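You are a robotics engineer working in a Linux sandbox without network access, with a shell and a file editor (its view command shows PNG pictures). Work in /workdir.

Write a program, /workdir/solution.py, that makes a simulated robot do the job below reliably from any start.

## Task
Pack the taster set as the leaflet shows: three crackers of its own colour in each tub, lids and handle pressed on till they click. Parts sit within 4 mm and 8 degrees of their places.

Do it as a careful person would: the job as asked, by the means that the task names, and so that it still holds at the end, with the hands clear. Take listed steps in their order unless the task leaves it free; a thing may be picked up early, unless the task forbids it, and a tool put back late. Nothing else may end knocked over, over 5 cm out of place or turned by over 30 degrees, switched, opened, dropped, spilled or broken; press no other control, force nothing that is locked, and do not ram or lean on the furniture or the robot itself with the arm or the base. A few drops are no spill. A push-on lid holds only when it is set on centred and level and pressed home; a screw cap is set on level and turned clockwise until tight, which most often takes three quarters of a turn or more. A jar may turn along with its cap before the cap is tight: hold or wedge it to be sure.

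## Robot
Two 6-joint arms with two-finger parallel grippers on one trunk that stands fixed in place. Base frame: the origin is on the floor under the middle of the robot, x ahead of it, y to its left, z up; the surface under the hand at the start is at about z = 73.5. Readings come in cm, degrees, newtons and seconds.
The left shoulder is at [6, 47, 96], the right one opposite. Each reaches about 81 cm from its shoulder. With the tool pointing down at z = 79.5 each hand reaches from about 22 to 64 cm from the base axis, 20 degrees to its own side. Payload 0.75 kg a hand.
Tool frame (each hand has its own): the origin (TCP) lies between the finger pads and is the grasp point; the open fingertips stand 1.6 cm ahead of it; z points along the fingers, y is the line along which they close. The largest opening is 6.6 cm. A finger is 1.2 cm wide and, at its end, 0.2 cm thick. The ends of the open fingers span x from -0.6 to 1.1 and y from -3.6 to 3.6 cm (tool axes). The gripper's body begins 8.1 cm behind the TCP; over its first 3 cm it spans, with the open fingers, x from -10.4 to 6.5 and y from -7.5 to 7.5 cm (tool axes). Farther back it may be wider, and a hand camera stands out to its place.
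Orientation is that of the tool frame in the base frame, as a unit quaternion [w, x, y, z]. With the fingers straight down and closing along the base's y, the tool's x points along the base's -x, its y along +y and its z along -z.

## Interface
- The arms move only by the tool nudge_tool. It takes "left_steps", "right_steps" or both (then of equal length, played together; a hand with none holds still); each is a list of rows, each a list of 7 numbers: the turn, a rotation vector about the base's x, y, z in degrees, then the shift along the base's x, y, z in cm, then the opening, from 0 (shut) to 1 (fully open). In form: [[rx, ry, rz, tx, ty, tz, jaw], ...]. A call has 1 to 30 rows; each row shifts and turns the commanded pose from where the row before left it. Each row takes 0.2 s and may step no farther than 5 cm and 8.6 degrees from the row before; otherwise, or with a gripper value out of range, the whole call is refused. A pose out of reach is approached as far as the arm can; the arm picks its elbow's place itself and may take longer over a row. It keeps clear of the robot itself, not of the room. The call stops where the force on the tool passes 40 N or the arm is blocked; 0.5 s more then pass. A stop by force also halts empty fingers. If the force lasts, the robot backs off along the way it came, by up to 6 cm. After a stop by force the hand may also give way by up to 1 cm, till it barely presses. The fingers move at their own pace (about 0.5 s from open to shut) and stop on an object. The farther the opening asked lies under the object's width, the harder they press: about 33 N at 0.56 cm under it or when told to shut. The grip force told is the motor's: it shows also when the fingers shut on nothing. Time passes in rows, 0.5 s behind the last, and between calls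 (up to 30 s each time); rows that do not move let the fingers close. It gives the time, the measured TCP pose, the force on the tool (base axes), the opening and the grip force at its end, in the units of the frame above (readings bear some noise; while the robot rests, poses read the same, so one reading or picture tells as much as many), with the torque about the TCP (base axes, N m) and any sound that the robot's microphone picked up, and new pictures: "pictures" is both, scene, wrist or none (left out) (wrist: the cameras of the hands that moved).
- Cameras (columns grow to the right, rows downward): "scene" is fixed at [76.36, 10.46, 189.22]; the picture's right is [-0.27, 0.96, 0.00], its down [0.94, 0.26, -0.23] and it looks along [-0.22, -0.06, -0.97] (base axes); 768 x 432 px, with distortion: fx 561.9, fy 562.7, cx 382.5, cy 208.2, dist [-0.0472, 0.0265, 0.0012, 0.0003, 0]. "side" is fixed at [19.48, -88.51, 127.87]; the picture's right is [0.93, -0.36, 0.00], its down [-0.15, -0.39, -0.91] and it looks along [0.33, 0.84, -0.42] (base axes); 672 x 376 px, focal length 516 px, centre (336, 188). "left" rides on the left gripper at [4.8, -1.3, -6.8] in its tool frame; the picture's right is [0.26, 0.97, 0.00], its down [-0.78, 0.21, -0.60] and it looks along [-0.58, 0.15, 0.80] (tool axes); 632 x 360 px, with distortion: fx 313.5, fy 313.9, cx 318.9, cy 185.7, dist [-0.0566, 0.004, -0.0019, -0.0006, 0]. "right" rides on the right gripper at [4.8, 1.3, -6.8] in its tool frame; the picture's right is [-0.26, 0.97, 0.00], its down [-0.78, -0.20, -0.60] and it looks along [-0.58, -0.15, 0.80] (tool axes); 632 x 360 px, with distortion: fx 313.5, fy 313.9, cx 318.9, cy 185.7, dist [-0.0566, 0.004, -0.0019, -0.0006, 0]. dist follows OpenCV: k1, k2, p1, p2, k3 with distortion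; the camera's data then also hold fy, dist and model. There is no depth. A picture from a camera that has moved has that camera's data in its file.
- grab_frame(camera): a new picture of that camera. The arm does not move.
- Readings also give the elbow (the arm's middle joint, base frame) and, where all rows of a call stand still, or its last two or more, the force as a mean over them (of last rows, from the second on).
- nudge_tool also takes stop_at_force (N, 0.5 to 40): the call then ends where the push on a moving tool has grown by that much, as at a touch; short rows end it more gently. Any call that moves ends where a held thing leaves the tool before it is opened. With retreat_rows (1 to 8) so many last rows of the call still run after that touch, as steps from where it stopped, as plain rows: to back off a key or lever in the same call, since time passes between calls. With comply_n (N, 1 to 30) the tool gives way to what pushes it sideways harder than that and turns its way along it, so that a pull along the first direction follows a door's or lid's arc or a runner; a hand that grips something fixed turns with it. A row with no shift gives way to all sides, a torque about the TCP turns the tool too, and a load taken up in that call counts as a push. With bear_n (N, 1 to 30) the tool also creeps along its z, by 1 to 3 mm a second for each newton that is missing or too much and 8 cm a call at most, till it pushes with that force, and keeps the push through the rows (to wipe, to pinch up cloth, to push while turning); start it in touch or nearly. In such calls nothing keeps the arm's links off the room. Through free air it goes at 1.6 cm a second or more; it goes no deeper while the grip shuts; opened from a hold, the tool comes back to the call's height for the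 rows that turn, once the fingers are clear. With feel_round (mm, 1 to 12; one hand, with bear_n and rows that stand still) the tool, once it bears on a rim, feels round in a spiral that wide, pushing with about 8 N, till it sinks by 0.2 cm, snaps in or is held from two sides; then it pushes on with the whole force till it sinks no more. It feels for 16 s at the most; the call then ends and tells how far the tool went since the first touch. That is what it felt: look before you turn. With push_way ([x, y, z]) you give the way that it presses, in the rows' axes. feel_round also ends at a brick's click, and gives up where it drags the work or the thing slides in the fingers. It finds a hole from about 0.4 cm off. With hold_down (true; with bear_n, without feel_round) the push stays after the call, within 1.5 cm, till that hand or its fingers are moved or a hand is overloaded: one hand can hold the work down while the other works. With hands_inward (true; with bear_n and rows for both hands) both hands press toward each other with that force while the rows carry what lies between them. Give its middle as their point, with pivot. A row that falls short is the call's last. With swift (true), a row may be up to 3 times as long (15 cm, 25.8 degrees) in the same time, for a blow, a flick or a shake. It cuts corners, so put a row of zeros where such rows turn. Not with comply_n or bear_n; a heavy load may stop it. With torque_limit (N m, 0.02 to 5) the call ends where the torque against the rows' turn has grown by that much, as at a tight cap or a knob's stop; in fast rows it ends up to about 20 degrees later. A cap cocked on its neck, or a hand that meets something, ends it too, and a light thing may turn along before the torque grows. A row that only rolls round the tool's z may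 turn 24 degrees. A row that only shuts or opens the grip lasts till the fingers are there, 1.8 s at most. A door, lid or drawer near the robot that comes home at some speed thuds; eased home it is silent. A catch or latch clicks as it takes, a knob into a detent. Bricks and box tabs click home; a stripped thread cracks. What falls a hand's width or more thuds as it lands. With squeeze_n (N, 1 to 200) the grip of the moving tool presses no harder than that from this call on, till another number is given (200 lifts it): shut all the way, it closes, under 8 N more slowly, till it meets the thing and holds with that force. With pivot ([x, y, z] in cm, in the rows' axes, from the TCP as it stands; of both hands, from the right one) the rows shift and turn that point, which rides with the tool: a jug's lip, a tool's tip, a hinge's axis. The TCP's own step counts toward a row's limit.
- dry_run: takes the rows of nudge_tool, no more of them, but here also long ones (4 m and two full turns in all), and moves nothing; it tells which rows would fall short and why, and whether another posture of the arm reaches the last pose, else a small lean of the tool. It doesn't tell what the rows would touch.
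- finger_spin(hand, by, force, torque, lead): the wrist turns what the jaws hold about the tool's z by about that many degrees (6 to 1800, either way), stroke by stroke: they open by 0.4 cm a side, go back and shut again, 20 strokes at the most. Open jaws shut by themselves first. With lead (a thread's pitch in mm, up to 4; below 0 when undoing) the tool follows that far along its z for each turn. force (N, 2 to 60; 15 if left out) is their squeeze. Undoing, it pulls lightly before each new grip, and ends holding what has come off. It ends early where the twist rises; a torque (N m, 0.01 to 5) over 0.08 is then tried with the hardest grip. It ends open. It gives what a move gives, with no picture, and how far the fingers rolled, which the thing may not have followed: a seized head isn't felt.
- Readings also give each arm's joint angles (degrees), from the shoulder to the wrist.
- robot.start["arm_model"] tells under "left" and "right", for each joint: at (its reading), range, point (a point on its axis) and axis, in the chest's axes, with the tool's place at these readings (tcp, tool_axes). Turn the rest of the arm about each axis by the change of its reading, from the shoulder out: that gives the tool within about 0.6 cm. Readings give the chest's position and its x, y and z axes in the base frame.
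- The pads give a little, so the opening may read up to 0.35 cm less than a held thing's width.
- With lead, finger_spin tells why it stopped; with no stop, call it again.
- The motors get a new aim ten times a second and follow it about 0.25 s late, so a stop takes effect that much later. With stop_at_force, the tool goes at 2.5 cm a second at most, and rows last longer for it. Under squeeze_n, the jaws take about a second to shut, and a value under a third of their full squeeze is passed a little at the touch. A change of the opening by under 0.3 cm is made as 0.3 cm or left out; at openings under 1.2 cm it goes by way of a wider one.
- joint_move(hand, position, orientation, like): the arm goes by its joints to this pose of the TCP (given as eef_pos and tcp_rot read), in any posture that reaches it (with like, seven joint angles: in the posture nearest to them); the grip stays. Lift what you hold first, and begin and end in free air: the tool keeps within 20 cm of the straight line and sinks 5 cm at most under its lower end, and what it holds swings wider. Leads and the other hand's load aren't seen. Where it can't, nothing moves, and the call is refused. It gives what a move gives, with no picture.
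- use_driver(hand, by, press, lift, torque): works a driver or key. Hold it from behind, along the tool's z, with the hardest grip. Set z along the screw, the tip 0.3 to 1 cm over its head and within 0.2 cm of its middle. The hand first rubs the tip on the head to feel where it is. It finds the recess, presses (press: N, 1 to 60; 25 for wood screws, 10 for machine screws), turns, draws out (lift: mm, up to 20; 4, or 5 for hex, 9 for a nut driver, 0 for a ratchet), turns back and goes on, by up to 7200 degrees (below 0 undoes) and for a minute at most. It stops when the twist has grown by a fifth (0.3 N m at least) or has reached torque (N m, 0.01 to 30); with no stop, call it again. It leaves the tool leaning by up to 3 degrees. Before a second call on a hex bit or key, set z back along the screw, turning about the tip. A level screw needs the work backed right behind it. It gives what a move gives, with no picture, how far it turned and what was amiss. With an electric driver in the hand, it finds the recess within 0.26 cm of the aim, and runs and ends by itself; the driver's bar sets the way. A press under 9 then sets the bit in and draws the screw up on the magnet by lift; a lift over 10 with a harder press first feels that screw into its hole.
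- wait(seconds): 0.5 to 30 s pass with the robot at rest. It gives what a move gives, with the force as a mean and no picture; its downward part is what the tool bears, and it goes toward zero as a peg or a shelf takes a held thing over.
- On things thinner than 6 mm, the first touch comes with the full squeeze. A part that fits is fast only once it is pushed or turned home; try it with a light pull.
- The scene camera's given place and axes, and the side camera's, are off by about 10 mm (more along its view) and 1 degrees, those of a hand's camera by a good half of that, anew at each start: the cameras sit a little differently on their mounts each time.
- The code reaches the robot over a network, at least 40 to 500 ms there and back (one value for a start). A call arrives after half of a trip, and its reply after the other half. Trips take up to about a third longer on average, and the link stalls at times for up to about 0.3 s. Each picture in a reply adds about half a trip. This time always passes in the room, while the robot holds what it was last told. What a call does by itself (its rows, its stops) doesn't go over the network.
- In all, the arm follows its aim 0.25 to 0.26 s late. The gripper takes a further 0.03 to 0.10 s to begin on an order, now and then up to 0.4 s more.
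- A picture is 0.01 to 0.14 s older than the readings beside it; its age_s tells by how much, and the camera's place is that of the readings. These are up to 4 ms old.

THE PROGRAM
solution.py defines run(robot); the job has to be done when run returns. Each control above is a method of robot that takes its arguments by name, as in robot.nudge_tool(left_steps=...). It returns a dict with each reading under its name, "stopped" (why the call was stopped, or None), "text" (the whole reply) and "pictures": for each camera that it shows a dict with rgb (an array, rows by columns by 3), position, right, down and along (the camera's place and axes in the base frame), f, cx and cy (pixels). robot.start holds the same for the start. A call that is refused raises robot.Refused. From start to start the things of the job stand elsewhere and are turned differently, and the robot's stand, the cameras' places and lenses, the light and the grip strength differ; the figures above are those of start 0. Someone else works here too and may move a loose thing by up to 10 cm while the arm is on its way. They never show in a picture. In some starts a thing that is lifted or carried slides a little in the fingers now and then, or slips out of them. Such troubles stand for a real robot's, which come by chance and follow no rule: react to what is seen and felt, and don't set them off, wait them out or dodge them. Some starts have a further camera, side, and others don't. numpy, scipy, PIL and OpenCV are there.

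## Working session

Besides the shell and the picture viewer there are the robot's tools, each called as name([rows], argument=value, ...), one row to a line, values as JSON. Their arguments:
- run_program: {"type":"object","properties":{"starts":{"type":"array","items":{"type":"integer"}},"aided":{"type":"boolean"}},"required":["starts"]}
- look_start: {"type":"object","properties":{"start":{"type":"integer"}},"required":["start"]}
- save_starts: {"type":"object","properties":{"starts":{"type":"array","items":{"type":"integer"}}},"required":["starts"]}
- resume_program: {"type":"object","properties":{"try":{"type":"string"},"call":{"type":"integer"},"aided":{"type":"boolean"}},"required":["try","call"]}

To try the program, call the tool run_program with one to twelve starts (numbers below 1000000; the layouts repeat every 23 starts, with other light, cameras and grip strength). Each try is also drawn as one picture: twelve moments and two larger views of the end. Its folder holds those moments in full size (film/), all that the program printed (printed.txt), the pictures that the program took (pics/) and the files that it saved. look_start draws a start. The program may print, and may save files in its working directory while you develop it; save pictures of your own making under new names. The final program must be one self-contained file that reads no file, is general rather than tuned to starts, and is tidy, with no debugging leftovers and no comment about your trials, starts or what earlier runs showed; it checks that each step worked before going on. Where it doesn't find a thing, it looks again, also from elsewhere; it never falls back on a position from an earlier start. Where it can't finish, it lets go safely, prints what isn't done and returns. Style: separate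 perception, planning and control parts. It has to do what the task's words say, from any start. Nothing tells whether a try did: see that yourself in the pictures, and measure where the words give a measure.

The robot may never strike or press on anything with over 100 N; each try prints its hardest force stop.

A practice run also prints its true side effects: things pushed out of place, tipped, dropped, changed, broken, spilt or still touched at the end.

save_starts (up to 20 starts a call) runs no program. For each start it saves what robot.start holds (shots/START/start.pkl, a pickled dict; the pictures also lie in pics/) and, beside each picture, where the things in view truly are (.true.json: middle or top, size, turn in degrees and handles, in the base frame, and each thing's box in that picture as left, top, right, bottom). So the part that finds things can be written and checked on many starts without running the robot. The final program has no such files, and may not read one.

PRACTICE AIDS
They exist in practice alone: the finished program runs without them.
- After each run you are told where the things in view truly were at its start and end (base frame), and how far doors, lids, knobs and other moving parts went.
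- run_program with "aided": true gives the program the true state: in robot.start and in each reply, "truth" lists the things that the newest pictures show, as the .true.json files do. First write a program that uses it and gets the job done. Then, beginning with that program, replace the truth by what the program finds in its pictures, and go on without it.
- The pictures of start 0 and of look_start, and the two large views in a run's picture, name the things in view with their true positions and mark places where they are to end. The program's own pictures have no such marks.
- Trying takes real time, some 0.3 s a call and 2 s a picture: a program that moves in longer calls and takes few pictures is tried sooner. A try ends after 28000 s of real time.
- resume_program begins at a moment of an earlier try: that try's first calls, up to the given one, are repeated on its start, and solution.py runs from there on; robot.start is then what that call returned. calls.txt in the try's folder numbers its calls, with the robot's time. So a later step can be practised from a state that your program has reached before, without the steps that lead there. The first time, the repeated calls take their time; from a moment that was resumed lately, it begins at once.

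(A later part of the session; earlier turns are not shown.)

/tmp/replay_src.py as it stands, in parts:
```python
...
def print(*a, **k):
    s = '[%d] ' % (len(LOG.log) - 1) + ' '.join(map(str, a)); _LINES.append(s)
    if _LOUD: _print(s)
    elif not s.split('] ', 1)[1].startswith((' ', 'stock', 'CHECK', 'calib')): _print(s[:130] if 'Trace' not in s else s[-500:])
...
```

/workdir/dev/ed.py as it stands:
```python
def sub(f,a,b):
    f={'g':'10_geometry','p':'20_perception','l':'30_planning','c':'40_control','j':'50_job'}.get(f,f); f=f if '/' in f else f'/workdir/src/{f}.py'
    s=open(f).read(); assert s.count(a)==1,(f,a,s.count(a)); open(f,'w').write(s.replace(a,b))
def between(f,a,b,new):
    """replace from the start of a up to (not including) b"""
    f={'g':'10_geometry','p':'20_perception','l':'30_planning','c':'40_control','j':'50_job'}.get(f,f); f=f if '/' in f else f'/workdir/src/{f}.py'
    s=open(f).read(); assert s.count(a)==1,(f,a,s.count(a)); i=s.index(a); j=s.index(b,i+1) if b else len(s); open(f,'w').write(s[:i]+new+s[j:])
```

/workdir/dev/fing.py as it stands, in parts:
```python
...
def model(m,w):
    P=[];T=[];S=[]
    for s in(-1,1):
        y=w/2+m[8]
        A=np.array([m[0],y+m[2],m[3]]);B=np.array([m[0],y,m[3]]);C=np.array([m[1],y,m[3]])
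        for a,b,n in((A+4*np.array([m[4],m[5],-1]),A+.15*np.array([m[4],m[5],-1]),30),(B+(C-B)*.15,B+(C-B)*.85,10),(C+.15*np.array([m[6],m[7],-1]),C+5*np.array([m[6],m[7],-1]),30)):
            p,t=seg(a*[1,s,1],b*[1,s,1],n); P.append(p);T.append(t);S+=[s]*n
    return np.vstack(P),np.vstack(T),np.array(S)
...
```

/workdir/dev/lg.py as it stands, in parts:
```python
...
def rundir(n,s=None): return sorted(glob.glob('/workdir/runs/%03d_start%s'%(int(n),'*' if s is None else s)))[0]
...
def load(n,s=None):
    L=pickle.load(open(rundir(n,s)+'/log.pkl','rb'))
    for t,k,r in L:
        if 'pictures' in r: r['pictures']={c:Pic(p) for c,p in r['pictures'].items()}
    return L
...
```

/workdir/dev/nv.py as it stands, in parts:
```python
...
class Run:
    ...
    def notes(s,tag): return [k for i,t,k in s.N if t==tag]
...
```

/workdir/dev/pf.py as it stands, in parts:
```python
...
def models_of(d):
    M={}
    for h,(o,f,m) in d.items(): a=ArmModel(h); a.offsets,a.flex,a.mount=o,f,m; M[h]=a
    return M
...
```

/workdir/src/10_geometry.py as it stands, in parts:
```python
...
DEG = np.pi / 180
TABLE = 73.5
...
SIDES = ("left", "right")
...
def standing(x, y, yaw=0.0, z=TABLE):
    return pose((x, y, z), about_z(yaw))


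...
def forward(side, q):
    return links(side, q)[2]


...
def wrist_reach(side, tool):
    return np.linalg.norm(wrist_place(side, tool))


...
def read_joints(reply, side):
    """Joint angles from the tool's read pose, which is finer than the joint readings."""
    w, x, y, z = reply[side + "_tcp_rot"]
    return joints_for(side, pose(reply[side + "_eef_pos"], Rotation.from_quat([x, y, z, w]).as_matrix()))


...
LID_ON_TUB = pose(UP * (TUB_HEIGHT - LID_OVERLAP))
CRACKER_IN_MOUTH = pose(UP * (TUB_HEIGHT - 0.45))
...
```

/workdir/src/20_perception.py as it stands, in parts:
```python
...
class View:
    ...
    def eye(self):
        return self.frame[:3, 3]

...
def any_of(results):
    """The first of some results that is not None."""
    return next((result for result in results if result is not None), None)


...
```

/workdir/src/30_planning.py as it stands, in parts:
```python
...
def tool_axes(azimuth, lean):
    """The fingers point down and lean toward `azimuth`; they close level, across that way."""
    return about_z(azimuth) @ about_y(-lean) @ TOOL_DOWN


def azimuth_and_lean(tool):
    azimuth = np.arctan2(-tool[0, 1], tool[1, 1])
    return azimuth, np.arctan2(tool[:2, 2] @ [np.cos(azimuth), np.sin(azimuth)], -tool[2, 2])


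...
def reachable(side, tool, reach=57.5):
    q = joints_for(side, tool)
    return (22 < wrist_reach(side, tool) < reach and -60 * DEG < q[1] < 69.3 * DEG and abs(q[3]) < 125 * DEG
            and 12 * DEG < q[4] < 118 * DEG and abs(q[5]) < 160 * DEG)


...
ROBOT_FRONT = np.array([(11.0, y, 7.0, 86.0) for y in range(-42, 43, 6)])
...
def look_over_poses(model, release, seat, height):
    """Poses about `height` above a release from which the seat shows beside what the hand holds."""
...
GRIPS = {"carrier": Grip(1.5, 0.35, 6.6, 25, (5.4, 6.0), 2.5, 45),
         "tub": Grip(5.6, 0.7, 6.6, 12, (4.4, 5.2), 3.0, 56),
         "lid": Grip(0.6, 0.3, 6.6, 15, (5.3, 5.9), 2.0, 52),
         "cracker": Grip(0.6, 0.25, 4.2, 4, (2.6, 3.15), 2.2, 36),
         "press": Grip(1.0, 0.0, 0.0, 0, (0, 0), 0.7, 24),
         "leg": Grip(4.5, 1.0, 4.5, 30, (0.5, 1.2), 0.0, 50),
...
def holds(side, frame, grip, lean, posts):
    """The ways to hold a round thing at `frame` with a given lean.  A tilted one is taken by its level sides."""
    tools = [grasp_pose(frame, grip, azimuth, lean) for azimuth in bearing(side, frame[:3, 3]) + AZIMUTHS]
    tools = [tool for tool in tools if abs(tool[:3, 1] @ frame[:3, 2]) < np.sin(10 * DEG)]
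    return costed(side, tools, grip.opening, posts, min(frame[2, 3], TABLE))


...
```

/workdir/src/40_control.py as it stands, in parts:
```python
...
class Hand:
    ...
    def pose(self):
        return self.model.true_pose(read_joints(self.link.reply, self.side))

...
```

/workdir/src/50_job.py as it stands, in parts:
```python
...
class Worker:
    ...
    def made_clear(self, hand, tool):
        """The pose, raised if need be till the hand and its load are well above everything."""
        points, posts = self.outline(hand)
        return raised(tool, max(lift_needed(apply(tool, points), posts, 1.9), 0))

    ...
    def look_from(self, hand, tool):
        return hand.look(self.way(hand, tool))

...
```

```bash
cd /workdir; cat > dev/y2.py <<'E'
from nv import *
import collections
out=[]
for d in sorted(glob.glob('/workdir/runs/03[169]_*')+glob.glob('/workdir/runs/046*')):
    try: L=pickle.load(open(d+'/log.pkl','rb')); N=pickle.load(open(d+'/notes.pkl','rb'))[0]
    except Exception as e: continue
    held={k['id']:k for i,t,k in N if t=='held'}
    for i,t,k in N:
        if t in('seated','carrier') and k['id'] in held:
            r=L[k['id'][0]][2]; side=k['id'][1]; T=forward(side,read_joints(r,side))
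            out.append((d[-14:],k['id'],held[k['id']]['part'][0],wrist_reach(side,T),k['found'] is not None,azimuth_and_lean(T)[1]/DEG))
for lo,hi in((0,55),(55,57),(57,58),(58,59),(59,60),(60,70)):
    s=[o for o in out if lo<=o[3]<hi]; print(lo,hi,len(s),'missed',sum(not o[4] for o in s),collections.Counter(o[2] for o in s))
print([(o[0],o[1],o[2],round(o[3],1)) for o in out if not o[4]])
E
python dev/y2.py; grep -n "^def \|^class \|^    def " src/20_perception.py | cut -c1-130
```

```text
0 55 474 missed 7 Counter({'cracker': 312, 'tub': 88, 'lid': 74})
55 57 68 missed 1 Counter({'cracker': 30, 'tub': 20, 'lid': 18})
57 58 26 missed 0 Counter({'lid': 18, 'tub': 8})
58 59 9 missed 0 Counter({'lid': 7, 'tub': 2})
59 60 2 missed 0 Counter({'lid': 2})
60 70 7 missed 3 Counter({'lid': 7})
[('031_start20011', (53, 'right'), 'tub', np.float64(54.8)), ('031_start53535', (258, 'right'), 'lid', np.float64(60.2)), ('36_start630019', (50, 'right'), 'tub', np.float64(53.7)), ('36_start630019', (51, 'right'), 'tub', np.float64(55.6)), ('36_start630019', (278, 'right'), 'lid', np.float64(53.7)), ('36_start630019', (279, 'right'), 'lid', np.float64(54.9)), ('36_start630019', (305, 'right'), 'lid', np.float64(49.6)), ('36_start630019', (306, 'right'), 'lid', np.float64(50.9)), ('39_start710135', (66, 'right'), 'tub', np.float64(53.4)), ('46_start814191', (252, 'right'), 'lid', np.float64(60.5)), ('46_start814191', (330, 'right'), 'lid', np.float64(60.5))]
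16:def sample(image, pixels):
24:def balanced(rgb):
32:def told_camera(picture):
38:class View:
41:    def __init__(self, picture, frame):
55:    def eye(self):
58:    def pixels(self, local):
68:    def project(self, points):
71:    def within(self, pixels, margin=0):
74:    def clear(self, pixels):
77:    def purity(self, colour):
82:    def coloured(self, colour):
85:    def silhouette(self, colour, faint, full):
93:    def share(self, colour, points, fewest=1):
99:    def hide_robot(self, breadth):
104:    def hide(self, points):
110:class WristView(View):
113:    def __init__(self, reply, model):
129:    def refresh(self):
136:class Edges:
146:    def __init__(self, points, tangents, keep=slice(None), tint=None, inside=(0, 0, 0), width=0.0, vivid=None,
153:def circle(radius, z, count, x=0.0):
159:def disc(radius, z):
163:def segment(start, end, count):
168:def joined(pieces):
172:def faces_eye(points, tangents, eye):
177:def behind_wall(points, eye, x, inner, outer, low, high):
186:def find_edges(view, frame, edges, reach):
215:    def at(shift):
236:class Fit:
239:    def __init__(self, frame, information, agreeing, open_to_view):
244:    def good(self, points, share):
248:def best_fit(expected, others):
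258:def fit_edges(views, guess, outline, spread, reaches=(8, 5, 3, 2)):
290:def finger_edges(opening):
304:def carrier_edges(eye, filled=()):
324:    def in_sight(points):
338:def lid_edges(eye, colour, on_tub=False):
360:def tub_edges(eye, colour):
370:def cracker_edges(eye, colour):
381:def handle_edges(eye, sunk=0.0):
403:def find_mount(reply, side):
422:class Calibration:
429:    def __init__(self, models):
435:    def carrier(self):
438:    def add(self, view, fit):
449:    def solve(self):
481:def around(frame, distance):
485:class TableMap:
488:    def __init__(self, views, z, area, border, cell):
500:    def share(self, colour):
506:    def banded(self, colour):
516:    def stencil(self, radius, yaw=0.0):
522:    def mean(self, layer, stencil):
528:    def best(self, score, yaw=0.0):
533:def first(pair):
537:def any_of(results):
542:def search_carrier(views, area, last=None):
562:def search_stand(views, area):
582:class Part:
585:    def __init__(self, kind, colour):
591:    def __str__(self):
595:    def on_tub(self):
598:    def fit(self, views, guess, spread):
604:    def corners(self):
609:def search_parts(views, kind, colour, area):
627:def floor_under(view, frame):
634:def confirm(views, part, guess):
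650:def locate_carrier(view, guess, filled):
668:def locate_held(views, part, tool, held):
684:def locate_seated(view, tub, socket):
690:def locate_on_tub(view, lid, tub):
703:def locate_standing_handle(views, guess, sunk):
714:def locate_over_carrier(views, tools, bench, held):
730:class Bench:
733:    def __init__(self):
741:    def parts(self):
745:    def things(self):
749:    def loose(self):
753:    def complete(self):
758:    def filled(self):
761:    def socket(self, colour):
764:    def moving_with(self, thing):
768:    def move(self, thing, frame):
774:    def could_be(self, part, frame):
788:    def pick_out(self, views, part, matches):
792:    def find_again(self, view, part):
799:    def check_sockets(self, views):
811:    def take_stock(self, views, known):
```

```bash
cd /workdir; sed -n '1,30p;74,135p;236,288p;381,400p;478,608p' src/20_perception.py
```

```text
# ======================================================================================
# Perception: pictures, edge fits, calibration and finding the parts
# ======================================================================================

# Each colour's range of hues in degrees, and the saturation that it has at the least.
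PAINTS = {"green": (85, 155, 0.36), "orange": (13, 31, 0.52), "red": (-9, 12, 0.36), "pink": (-50, -10, 0.28),
          "wood": (22, 44, 0.36), "table": (65, 200, 0.05)}
TABLE_RGB = np.float32([0.85, 1.0, 0.88])
TINTS = {"green": (-0.75, 0.45, -0.5), "orange": (0.75, -0.05, -0.7), "red": (0.8, -0.5, -0.3),
         "pink": (0.65, -0.75, 0.1), "dark": (-0.58, -0.58, -0.58), "clear": (0.55, 0.3, 0.75),
         "green band": (-0.77, 0.1, -0.63), "orange band": (0.2, -0.4, -0.89), "red band": (0.25, -0.77, -0.58)}


def sample(image, pixels):
    """Bilinear samples of an image at an array of (column, row) pairs."""
    pixels = np.asarray(pixels, np.float32)
    grid = pixels.reshape(-1, pixels.shape[-2], 2)
    out = cv2.remap(image, grid[..., 0], grid[..., 1], cv2.INTER_LINEAR, borderMode=cv2.BORDER_REPLICATE)
    return out.reshape(pixels.shape[:-1] + image.shape[2:])


def balanced(rgb):
    """A picture without its camera's colour cast, going by the pale green of the table."""
    spots = cv2.blur(rgb, (5, 5))[::3, ::3].reshape(-1, 3)
    greenness = 2 * spots[:, 1] / (spots[:, 0] + spots[:, 2] + 1)
    table = spots[(greenness > 1.09) & (greenness < 1.25) & (spots[:, 1] > 70)]
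    return rgb * TABLE_RGB / np.median(table / table[:, 1:2], 0) if len(table) > 0.02 * len(spots) else rgb

    def clear(self, pixels):
        return self.within(pixels) & (sample(self.hidden, pixels) == 0)

    def purity(self, colour):
        """The saturation where the picture has a colour, and zero elsewhere."""
        low, high, _ = PAINTS[colour]
        return self.saturation * ((self.hue > low) & (self.hue < high) & (self.value > 0.1))

    def coloured(self, colour):
        return (self.purity(colour) > PAINTS[colour][2]).astype(np.float32)

    def silhouette(self, colour, faint, full):
        """A picture that is flat in a colour's tint where this one has that colour, and black elsewhere."""
        if (colour, faint, full) not in self.silhouettes:
            solid = cv2.morphologyEx(self.purity(colour), cv2.MORPH_CLOSE, np.ones((5, 5), np.uint8))
            solid = np.clip((solid - faint) / (full - faint), 0, 1)
            self.silhouettes[colour, faint, full] = 70 * solid[..., None] * np.float32(TINTS[colour])
        return self.silhouettes[colour, faint, full]

    def share(self, colour, points, fewest=1):
        """How many of those of some points that are open to view show a colour, from 0 to 1."""
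        pixels = self.project(points)
        pixels = pixels[self.clear(pixels)]
        return sample(self.coloured(colour), pixels).mean() if len(pixels) >= fewest else 0.0

    def hide_robot(self, breadth):
        """Marks black patches at least `breadth` pixels across as hidden."""
        black = ((self.value < 0.27) & (self.saturation * self.value < 0.06)).astype(np.uint8)
        self.hidden |= cv2.morphologyEx(black, cv2.MORPH_OPEN, np.ones((breadth, breadth), np.uint8))

    def hide(self, points):
        """Marks what lies behind a solid with these corners as hidden."""
        hull = cv2.convexHull(np.round(self.project(points)).astype(np.int32))
        cv2.fillConvexPoly(self.hidden, hull, 1)


class WristView(View):
    """A hand camera's picture; its pose follows the arm's calibration."""

    def __init__(self, reply, model):
        super().__init__(reply["pictures"][model.side], None)
        self.model = model
        self.q = read_joints(reply, model.side)
        self.opening = reply[model.side + "_gripper_width"]
        self.refresh()
        for side in (-1, 1):
            tip = np.array([TIP_FRONT, self.opening / 2, TIP_Z])
            outer, back = tip + [0, TIP_THICKNESS, 0], tip + [TIP_BACK - TIP_FRONT, 0, 0]
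            corners = np.array([outer + 6 * OUTER_EDGE, outer + 3 * OUTER_EDGE, outer, tip, back,
                                back + 3 * INNER_EDGE, back + 6.5 * INNER_EDGE]) * [1, side, 1]
            outline = self.project(apply(self.tool, corners))
            below = [[outline[-1, 0], 2000], [outline[0, 0] + side * 600, 2000], outline[0] + [side * 600, 0]]
            cv2.fillPoly(self.hidden, [np.round(np.vstack([outline, below])).astype(np.int32)], 1)
        self.hidden = cv2.dilate(self.hidden, np.ones((5, 5), np.uint8))

    def refresh(self):
        self.tool = self.model.true_pose(self.q)
        self.frame = self.tool @ self.model.mount


# ---- Fitting a part's edges to pictures ----

class Fit:
    """A fitted pose, what the edges alone tell of it, and how many edge points agree with it."""

    def __init__(self, frame, information, agreeing, open_to_view):
        self.frame, self.information, self.agreeing = frame, information, agreeing
        self.share = agreeing / max(open_to_view, 1)
        self.merit = agreeing * self.share

    def good(self, points, share):
        return self.agreeing >= points and self.share >= share


def best_fit(expected, others):
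    """The expected fit, unless another one is clearly better."""
    other = max(others, key=lambda fit: fit.merit)
    return other if other.merit > 1.3 * expected.merit else expected


FREE = np.r_[[3.0] * 3, [0.2] * 3]
UPRIGHT = np.array([3.0, 3.0, 0.2, 1e-5, 1e-5, 0.2])


def fit_edges(views, guess, outline, spread, reaches=(8, 5, 3, 2)):
    """Moves a part from `guess` till its edges match the views.

    `outline(eye)` lists the edges seen from a point of the part's frame; `spread` says how far
    the guess may be off in each of the six ways.
    """
    frame, prior = guess, np.diag(1 / np.square(spread))
    for reach in reaches:
        marks = [(view, *find_edges(view, frame, edges, reach))
                 for view in views for edges in outline(apply(inverse(frame), view.eye))]
        open_to_view = sum(mark[-1] for mark in marks)
        marks = [mark for mark in marks if len(mark[1])]
        if not marks:
            return Fit(frame, np.zeros((6, 6)), 0, open_to_view)
        weight = np.concatenate([mark[4] for mark in marks])

        def misses(candidate):
            return np.concatenate([np.sum((view.project(apply(candidate, points)) - pixels) * normals, 1)
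                                   for view, points, pixels, normals, _, _ in marks])

        miss = misses(frame)
        slope = np.stack([(misses(nudged(frame, step)) - miss) / 1e-4 for step in np.eye(6) * 1e-4], 1)
        off, step = difference(frame, guess), np.zeros(6)
        for scale in np.geomspace(reach, max(reach / 5, 0.5), 8):
            robust = weight / (1 + ((miss + slope @ step) / scale) ** 2)
            information = (slope.T * robust) @ slope / max(reach / 2, 1.0) ** 2
            pull = (slope.T * robust) @ miss / max(reach / 2, 1.0) ** 2
            step = -np.linalg.solve(information + prior, pull + prior @ off)
        frame = nudged(frame, step)
    return Fit(frame, information, int(np.sum(np.abs(misses(frame)) < 0.6 * reaches[-1])), open_to_view)

def handle_edges(eye, sunk=0.0):
    """The handle's outline, without the lowest `sunk` cm of its legs."""
    length, half_width, half_height = HANDLE_GRIP
    angle = (np.arange(8) + 0.5) * np.pi / 16
    x, z = BOSS_X - HANDLE_BEND, HANDLE_HEIGHT - HANDLE_BEND
    pieces = []
    for end in (-1, 1):
        pieces += [segment((end * BOSS_X, 0, sunk + 0.5), (end * BOSS_X, 0, z), 24),
                   segment((end * x, 0, HANDLE_HEIGHT), (end * (length + 0.5), 0, HANDLE_HEIGHT), 12),
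                   (np.c_[end * (x + HANDLE_BEND * np.cos(angle)), 0 * angle, z + HANDLE_BEND * np.sin(angle)],
                    np.c_[-end * np.sin(angle), 0 * angle, np.cos(angle)])]
    middle, tangents = joined(pieces)
    across = unit(np.cross(tangents, eye - middle)) * HANDLE_RADIUS
    pieces = [Edges(middle + way * across, tangents, tint="pink", inside=middle) for way in (-1, 1)]
    middle, tangents = segment((0.4 - length, 0, HANDLE_HEIGHT), (length - 0.4, 0, HANDLE_HEIGHT), 20)
    across = unit(np.cross(tangents, eye - middle))
    corner = np.sign(across) * [0, half_width - GRIP_CORNER, half_height - GRIP_CORNER] + GRIP_CORNER * across
    return pieces + [Edges(middle + way * corner, tangents, tint="pink", inside=middle) for way in (-1, 1)]


FARTHEST = 77.0


def around(frame, distance):
    return frame[:2, 3] - distance, frame[:2, 3] + distance


class TableMap:
    """Views laid flat onto a level plane, as a grid of cells over an area and a border round it."""

    def __init__(self, views, z, area, border, cell):
        self.views, self.cell = views, cell
        x, y = np.meshgrid(*(np.arange(low - border, high + border, cell) for low, high in zip(*area)), indexing="ij")
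        self.points = np.stack([x, y, np.full(x.shape, z)], -1)
        self.inside = np.all((self.points[..., :2] > area[0]) & (self.points[..., :2] < area[1]), -1)
        self.pixels = [view.project(self.points) for view in views]
        self.weights = []
        for view, pixels in zip(views, self.pixels):
            distance = np.linalg.norm(self.points - view.eye, axis=-1)
            self.weights.append((view.clear(pixels) & (view.eye[2] - z > 0.2 * distance)) / distance ** 4)
        self.seen = (sum(self.weights) > 0).astype(np.float32)

    def share(self, colour):
        """How much of each cell shows a colour, with the nearer views counting more."""
        shown = sum(sample(view.coloured(colour), pixels) * weight
                    for view, pixels, weight in zip(self.views, self.pixels, self.weights))
        return (shown / (sum(self.weights) + 1e-20)).astype(np.float32)

    def banded(self, colour):
        """How much more of a colour each cell shows than the places above and below it."""
        total, weights = 0, 1e-20
        for view, pixels, weight in zip(self.views, self.pixels, self.weights):
            vivid = np.clip((view.purity(colour) - 0.2) / 0.3, 0, 1)
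            nearby = np.maximum(*(sample(vivid, view.project(self.points + UP * rise)) for rise in (-1.3, 1.3)))
            weight = weight * np.minimum(1 - unit(self.points - view.eye)[..., 2] ** 2, 0.4) ** 2
            total, weights = total + weight * np.maximum(sample(vivid, pixels) - nearby, 0), weights + weight
        return (total / weights).astype(np.float32)

    def stencil(self, radius, yaw=0.0):
        """How far each cell of a square lies from its middle, along and across a heading."""
        steps = np.arange(-np.ceil(radius / self.cell), np.ceil(radius / self.cell) + 1) * self.cell
        x, y = np.meshgrid(steps, steps, indexing="ij")
        return x * np.cos(yaw) + y * np.sin(yaw), y * np.cos(yaw) - x * np.sin(yaw)

    def mean(self, layer, stencil):
        """The mean of a layer under a stencil, for every cell; it fades where little was seen."""
        stencil = (stencil / stencil.sum()).astype(np.float32)
        total, seen = (cv2.filter2D(image, -1, stencil, borderType=cv2.BORDER_CONSTANT) for image in (layer, self.seen))
        return total / np.maximum(seen, 0.65)

    def best(self, score, yaw=0.0):
        cell = np.unravel_index(np.argmax(np.where(self.inside, score, -9)), score.shape)
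        return float(score[cell]), standing(*self.points[cell][:2], yaw)


def first(pair):
    return pair[0]


def any_of(results):
    """The first of some results that is not None."""
    return next((result for result in results if result is not None), None)


def search_carrier(views, area, last=None):
    """The score (up to 1) and pose of the best match for the carrier, headed much like `last` if given."""
    headings = np.arange(0, 360, 4) * DEG if last is None else heading(last) + np.arange(-48, 49, 4) * DEG
    flat = TableMap(views, TABLE + PLATE[2], area, 16, 0.4)
    pink = flat.share("pink")
    spot = np.hypot(*flat.stencil(1.6)) < 1.6
    discs = {colour: flat.mean(flat.share(colour) - 0.5 * pink, spot) for colour in COLOURS}
    matches = []
    for yaw in headings:
        along, across = flat.stencil(15.5, yaw)
        beyond = np.maximum(np.abs(along) - PLATE[0], np.abs(across) - PLATE[1])
        sockets = np.min([np.hypot(along - x, across) for x in SOCKET_X.values()], 0) < RING_INNER
        score = 0.75 * (flat.mean(pink, (beyond < 0) & ~sockets) - flat.mean(pink, (beyond > 0.4) & (beyond < 2)))
        for colour, x in SOCKET_X.items():
            cells = np.round(np.array([np.cos(yaw), np.sin(yaw)]) * x / flat.cell).astype(int)
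            score += np.roll(discs[colour], -cells, (0, 1)) / 12
        matches.append(flat.best(score, yaw))
    return max(matches, key=first)


def search_stand(views, area):
    """The score and pose of the best match for the handle's stand; its x points to the left."""
    flat = TableMap(views, TABLE + STAND[2], area, 16, 0.4)
    wood = flat.share("wood")
    matches = []
    for yaw in np.arange(0, 180, 4) * DEG:
        along, across = flat.stencil(15.5, yaw)
        beyond = np.maximum(np.abs(along) - STAND[0], np.abs(across) - STAND[1])
        matches.append(flat.best(flat.mean(wood, beyond < 0) - flat.mean(wood, (beyond > 0.4) & (beyond < 2)), yaw))
    return max(matches, key=first)


# A round part shows its colour at a height, between two radii, and none of it beyond a third.
Look = namedtuple("Look", "height inner outer blank least_score edges reaches")
LOOKS = {"tub": Look(5.55, 2.2, 2.75, 3.8, 0.05, tub_edges, (16, 10, 6, 3, 2)),
         "lid": Look(0.8, 0.0, 2.6, 3.8, 0.55, lid_edges, (16, 10, 6, 3, 2)),
         "cracker": Look(1.2, 0.0, 1.3, 2.2, 0.45, cracker_edges, (14, 10, 7, 5))}
HANDLE_REACHES = (16, 10, 6, 3, 2)


class Part:
    """A thing on the table; `frame` is where it was last seen."""

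    def __init__(self, kind, colour):
        self.kind, self.colour, self.frame = kind, colour, None
        self.shape = np.array(SHAPES[kind])
        self.radius, self.height = self.shape[:, 1:].max(0)
        self.packed, self.failures = False, 0

    def __str__(self):
        return f"{self.colour} {self.kind}"

    @property
    def on_tub(self):
        return self.kind == "lid" and self.frame is not None and self.frame[2, 3] > TABLE + TUB_HEIGHT / 2

    def fit(self, views, guess, spread):
        if self.kind == "handle":
            return fit_edges(views, guess, handle_edges, spread, HANDLE_REACHES)
        look = LOOKS[self.kind]
        return fit_edges(views, guess, partial(look.edges, colour=self.colour), spread, look.reaches)

    def corners(self):
        """Points round the part's outside, in its own frame."""
        return np.vstack([circle(radius, z, 12, x)[0] for x, radius, top in self.shape for z in (0, top / 2, top)])
```

```bash
cd /workdir; sed -n '664,860p' src/20_perception.py
```

```text
# agree with a fit, and with what share of them no other fit need be tried.
IN_HAND = {"tub": (1.0, 8, 30, 0.75), "lid": (1.0, 3, 30, 0.75), "handle": (0.6, 2, 60, 0.65)}


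def locate_held(views, part, tool, held):
    """A part's pose in the frame of the tool that holds it; it may have slid or turned since `held`."""
    if part.kind == "cracker":
        fit = part.fit(views, tool @ held, np.r_[0.5, 0.5, 0.08, [3 * DEG] * 3])
        return inverse(tool) @ fit.frame if fit.good(8, 0.6) else held
    shift, twist, points, sure = IN_HAND[part.kind]
    spread = np.r_[[shift] * 3, [twist * DEG] * 3]
    fit = part.fit(views, tool @ held, spread)
    if not fit.good(points, sure):
        pad = pose((PAD_X, 0, TIP_Z - 0.5))
        slips = [pad @ pose((x, 0, z), about_y(angle * DEG)) @ inverse(pad)
                 for x, z, angle in itertools.product((0, -0.7, 0.7), (0, 0.7), range(-42, 43, 7))]
        fit = best_fit(fit, [part.fit(views, tool @ slip @ held, spread) for slip in slips])
    return inverse(tool) @ fit.frame if fit.good(points, 0.5) else None


def locate_seated(view, tub, socket):
    """The pose of a tub that stands in its socket, where it has a little play."""
    fit = tub.fit([view], socket, np.r_[0.4, 0.4, 0.06, [0.7 * DEG] * 3])
    return fit.frame if (fit.good(40, 0.55) or fit.good(24, 0.85)) and gap(fit.frame, socket) < 0.9 else None


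def locate_on_tub(view, lid, tub):
    """The pose of a lid that lies on a tub standing at `tub`, be it perched on one side of the rim."""
    seat, face = tub @ LID_ON_TUB, disc(2.4, LID_HEIGHT)
    edges = partial(lid_edges, colour=lid.colour, on_tub=True)
    fit = fit_edges([view], seat, edges, np.r_[0.5, 0.5, 0.15, [2 * DEG] * 3], LOOKS["lid"].reaches)
    if not fit.good(30, 0.75) and view.share(lid.colour, apply(seat, face), 30) > 0.3:
        perches = [nudged(seat, np.r_[aside * way + 0.4 * UP, lean * DEG * axis])
                   for way, axis in zip(*circle(1, 0, 8)) for aside, lean in ((0.7, -10), (1.4, -20), (1.4, 20))]
        fit = best_fit(fit, [lid.fit([view], perch, np.r_[0.5, 0.5, 0.25, [5 * DEG] * 3]) for perch in perches])
    covered = view.share(lid.colour, apply(fit.frame, face), 17) > 0.6
    return fit.frame if covered and fit.good(30, 0.55) and gap(fit.frame, tub) < 2.5 else None


def locate_standing_handle(views, guess, sunk):
    """The pose of the handle, whose legs stand `sunk` deep in holes and may lean in them."""
    edges = partial(handle_edges, sunk=sunk)
    fit = fit_edges(views, guess, edges, UPRIGHT, HANDLE_REACHES)
    if not fit.good(60, 0.6):
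        leaning = [guess @ pose(axes=turn([lean * DEG, 0, 0])) for lean in range(-30, 31, 6)]
        fits = [fit_edges(views, frame, edges, np.r_[1, 1, 0.2, [3 * DEG] * 3], HANDLE_REACHES) for frame in leaning]
        fit = max(fits, key=lambda fit: fit.agreeing)
    return fit.frame if fit.good(60, 0.48) else None


def locate_over_carrier(views, tools, bench, held):
    """The carrier's pose, and the handle's in the tool that held it while the views were taken.

    Each camera is first set right by the carrier, so that the two agree far better than either
    agrees with the arms.
    """
    edges = partial(carrier_edges, filled=COLOURS)
    fit = fit_edges(views, bench.carrier.frame, edges, np.r_[0.5, 0.5, 0.03, 1e-4, 1e-4, 0.02])
    if not fit.good(100, 0.65):
        return None, None
    for view, tool in zip(views, tools):
        own = fit_edges([view], fit.frame, edges, np.r_[[0.08] * 3, [0.15 * DEG] * 3], (4, 3, 2))
        view.frame = inverse(tool) @ fit.frame @ inverse(own.frame) @ view.frame
    return fit.frame, locate_held(views, bench.handle, np.eye(4), held)


class Bench:
    """What is known of the things on the table."""

    def __init__(self):
        self.carrier, self.handle, self.stand = Part("carrier", "pink"), Part("handle", "pink"), Part("stand", "wood")
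        self.tubs = {colour: Part("tub", colour) for colour in COLOURS}
        self.lids = {colour: Part("lid", colour) for colour in COLOURS}
        self.crackers = [Part("cracker", colour) for _ in range(3) for colour in COLOURS]
        self.clutter = None

    @property
    def parts(self):
        return [*self.tubs.values(), *self.crackers, *self.lids.values()]

    @property
    def things(self):
        return [thing for thing in (self.carrier, self.handle, self.stand, *self.parts) if thing.frame is not None]

    @property
    def loose(self):
        return [part for part in self.parts if part.frame is not None and not part.packed]

    @property
    def complete(self):
        """Whether the place of every thing is known."""
        return self.stand.frame is not None and all(part.frame is not None for part in self.parts)

    @property
    def filled(self):
        return [colour for colour, tub in self.tubs.items() if tub.packed]

    def socket(self, colour):
        return self.carrier.frame @ pose((SOCKET_X[colour], 0, PLATE[2]))

    def moving_with(self, thing):
        """A thing and, if it is the carrier, all that is packed in it."""
        return [other for other in self.things if other is thing or other.packed and thing is self.carrier]

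    def move(self, thing, frame):
        for other in self.moving_with(thing):
            if other is not thing:
                other.frame = frame @ inverse(thing.frame) @ other.frame
        thing.frame = frame

    def could_be(self, part, frame):
        """Whether a match is in reach, and not a piece of the carrier, the stand, the leaflet or another part."""
        if min(gap(frame, pose(shoulder)) for shoulder in SHOULDER.values()) > FARTHEST:
            return False
        x, y, _ = np.abs(apply(inverse(self.carrier.frame), frame[:3, 3]))
        if part.kind == "cracker":
            taken = min(np.hypot(x - at, y) for at in SOCKET_X.values()) < RING_OUTER + 0.6
        else:
            taken = x < PLATE[0] and y < PLATE[1]
        if self.stand.frame is not None:
            along, ahead, _ = apply(inverse(self.stand.frame), frame[:3, 3])
            taken |= abs(along) < STAND[0] and ahead < STAND[1]
        return not taken and all(other is part or gap(other.frame, frame) > other.radius + 1 for other in self.loose)

    def pick_out(self, views, part, matches):
        """The pose of the first match that turns out to be the part."""
        return any_of(confirm(views, part, match) for match in matches if self.could_be(part, match))

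    def find_again(self, view, part):
        """The pose of a loose part in a close view, at or round its last place."""
        if part.on_tub:
            return locate_on_tub(view, part, self.tubs[part.colour].frame)
        matches = search_parts([view], part.kind, part.colour, around(part.frame, 12))
        return self.pick_out([view], part, sorted(matches, key=partial(gap, part.frame)) + [part.frame])

    def check_sockets(self, views):
        """Notes which tubs stand in their sockets.  Gives the poses of the lids that lie loose on them."""
        laid = {}
        for colour in COLOURS:
            tub, lid, socket = self.tubs[colour], self.lids[colour], self.socket(colour)
            if tub.packed and not lid.packed:
                laid[lid] = any_of(locate_on_tub(view, lid, socket) for view in views)
            if laid.get(lid) is None and not lid.packed:
                tub.frame = any_of(locate_seated(view, tub, socket) for view in views)
                tub.packed = tub.frame is not None
        return {lid: frame for lid, frame in laid.items() if frame is not None}

    def take_stock(self, views, known):
        """Enters the loose things, from `known` poses or the views, and maps what else covers the table."""
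        score, stand = search_stand(views, WORK_AREA)
        if score > 0.5:
            self.stand.frame = stand
            if self.handle.frame is None:
                self.handle.frame = raised(stand, HANDLE_IN_STAND)
        for part in self.parts:
            if not part.packed:
                part.frame = known.get(part)
        missing = [part for part in self.parts if part.frame is None]
        matches = {key: search_parts(views, *key, WORK_AREA) for key in {(part.kind, part.colour) for part in missing}}
        for part in sorted(missing, key=lambda part: -part.radius):
            part.frame = self.pick_out(views, part, matches[part.kind, part.colour])
        for view in views:
            view.hide_robot(17)
        flat = TableMap(views, TABLE + 0.3, WORK_AREA, 0, 1.5)
        cells = flat.points[(flat.share("table") < 0.35) & (flat.seen > 0)]
        keep = (np.abs(apply(inverse(self.carrier.frame), cells))[:, :2] - PLATE[:2]).max(1) > 3
        for part in self.parts:
            if part.frame is not None and part.kind != "cracker":
                keep &= np.linalg.norm(cells[:, :2] - part.frame[:2, 3], axis=1) > part.radius + part.height + 1
        self.clutter = cells[keep]
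```

```bash
cd /workdir; cp -r src src_042; cat > /tmp/e1.py <<'E'
import sys; sys.path.insert(0,'/workdir/dev')
from ed import *
between('l','def look_over_poses(','\n\n# ---- Choosing a grasp','''def look_over_poses(model, release, seat, height):
    """Poses about `height` above a release from which the seat shows beside what the hand holds.

    The hand leans no more than it must to reach them.
    """
    (azimuth, lean), camera = azimuth_and_lean(release), model.mount[:3, 3]

    def looking(back, aside, axes):
        sight = axes @ [back, aside * np.sign(camera[1]), 1]
        drop = release[2, 3] + height + (axes @ camera)[2] - seat[2, 3]
        return pose(seat[:3, 3] + sight * drop / sight[2] - axes @ camera, axes)

    leaning = [tool_axes(azimuth, min(lean, 12 * DEG) + more * DEG) for more in range(0, 37, 4)]
    choices = [[looking(*sight, axes) for axes in leaning] for sight in ((-0.36, 0.22), (-0.25, 0.3), (-0.3, -0.5))]
    return [any_of(tool for tool in tools if reachable(model.side, tool)) for tools in choices]
''')
between('j','        tools = [self.made_clear(hand, tool) for tool in tools]','            view = self.look_from(hand, tool)','''        tools = [self.made_clear(hand, tool) for tool in tools if tool is not None]
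        tools = [tool for tool in tools if reachable(hand.side, tool, 59.3)]
        complaint = "there is no place to look from"
        for tool in sorted(tools, key=lambda tool: round(tool[2, 3] - tools[0][2, 3])):
''')
E
python /tmp/e1.py; cat > dev/y3.py <<'E'
from nv import *
R=Run('46_814191'); M=models_of(pickle.load(open(rundir(46,814191)+'/notes.pkl','rb'))[1])
import collections
for kind,rel,h in(('lid',LID_ON_TUB,4),('tub',np.eye(4),4),('cracker',CRACKER_IN_MOUTH,2.7)):
  for side in SIDES:
    st=collections.Counter()
    for x,y in itertools.product((25.5,29,32,35),np.arange(-12,19,2.)):
        seat=standing(x,y,0,TABLE+.7)@rel
        for lean in np.arange(0,GRIPS[kind].most_lean+1,4)*DEG:
            for c,t in holds(side,seat,GRIPS[kind],lean,ROBOT_FRONT)[:1]:
                if c>6: continue
                P=look_over_poses(M[side],t,seat,h); n=sum(p is not None for p in P)
                st[n]+=1
                if n==0: st[('y',y)]+=1
                elif P[0] is not None: st['lean',int(round(azimuth_and_lean(P[0])[1]/DEG))//8*8]+=1
    print(kind,side,dict(st))
E
python dev/y3.py
```

```text
lid left {3: 793, ('lean', 16): 62, ('lean', 24): 16, ('lean', 32): 8, 1: 36, ('lean', 8): 621, ('lean', 0): 99, 2: 24, ('lean', 40): 7, ('lean', 48): 4}
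lid right {3: 702, ('lean', 0): 75, ('lean', 8): 488, 2: 39, ('lean', 24): 53, 1: 31, ('lean', 16): 72, ('lean', 32): 37, ('lean', 40): 15, ('lean', 48): 1}
tub left {3: 815, ('lean', 16): 40, ('lean', 32): 16, 1: 71, 2: 36, ('lean', 0): 103, ('lean', 8): 682, ('lean', 24): 4, ('lean', 40): 5, ('lean', 48): 1}
tub right {3: 714, ('lean', 0): 79, ('lean', 8): 548, 2: 64, 1: 61, ('lean', 16): 70, ('lean', 32): 28, ('lean', 24): 43, ('lean', 40): 8, ('lean', 48): 2}
cracker left {3: 597, ('lean', 16): 45, ('lean', 24): 6, ('lean', 8): 450, ('lean', 0): 96}
cracker right {3: 515, ('lean', 0): 72, ('lean', 8): 354, ('lean', 16): 49, ('lean', 24): 33, ('lean', 32): 7}
```

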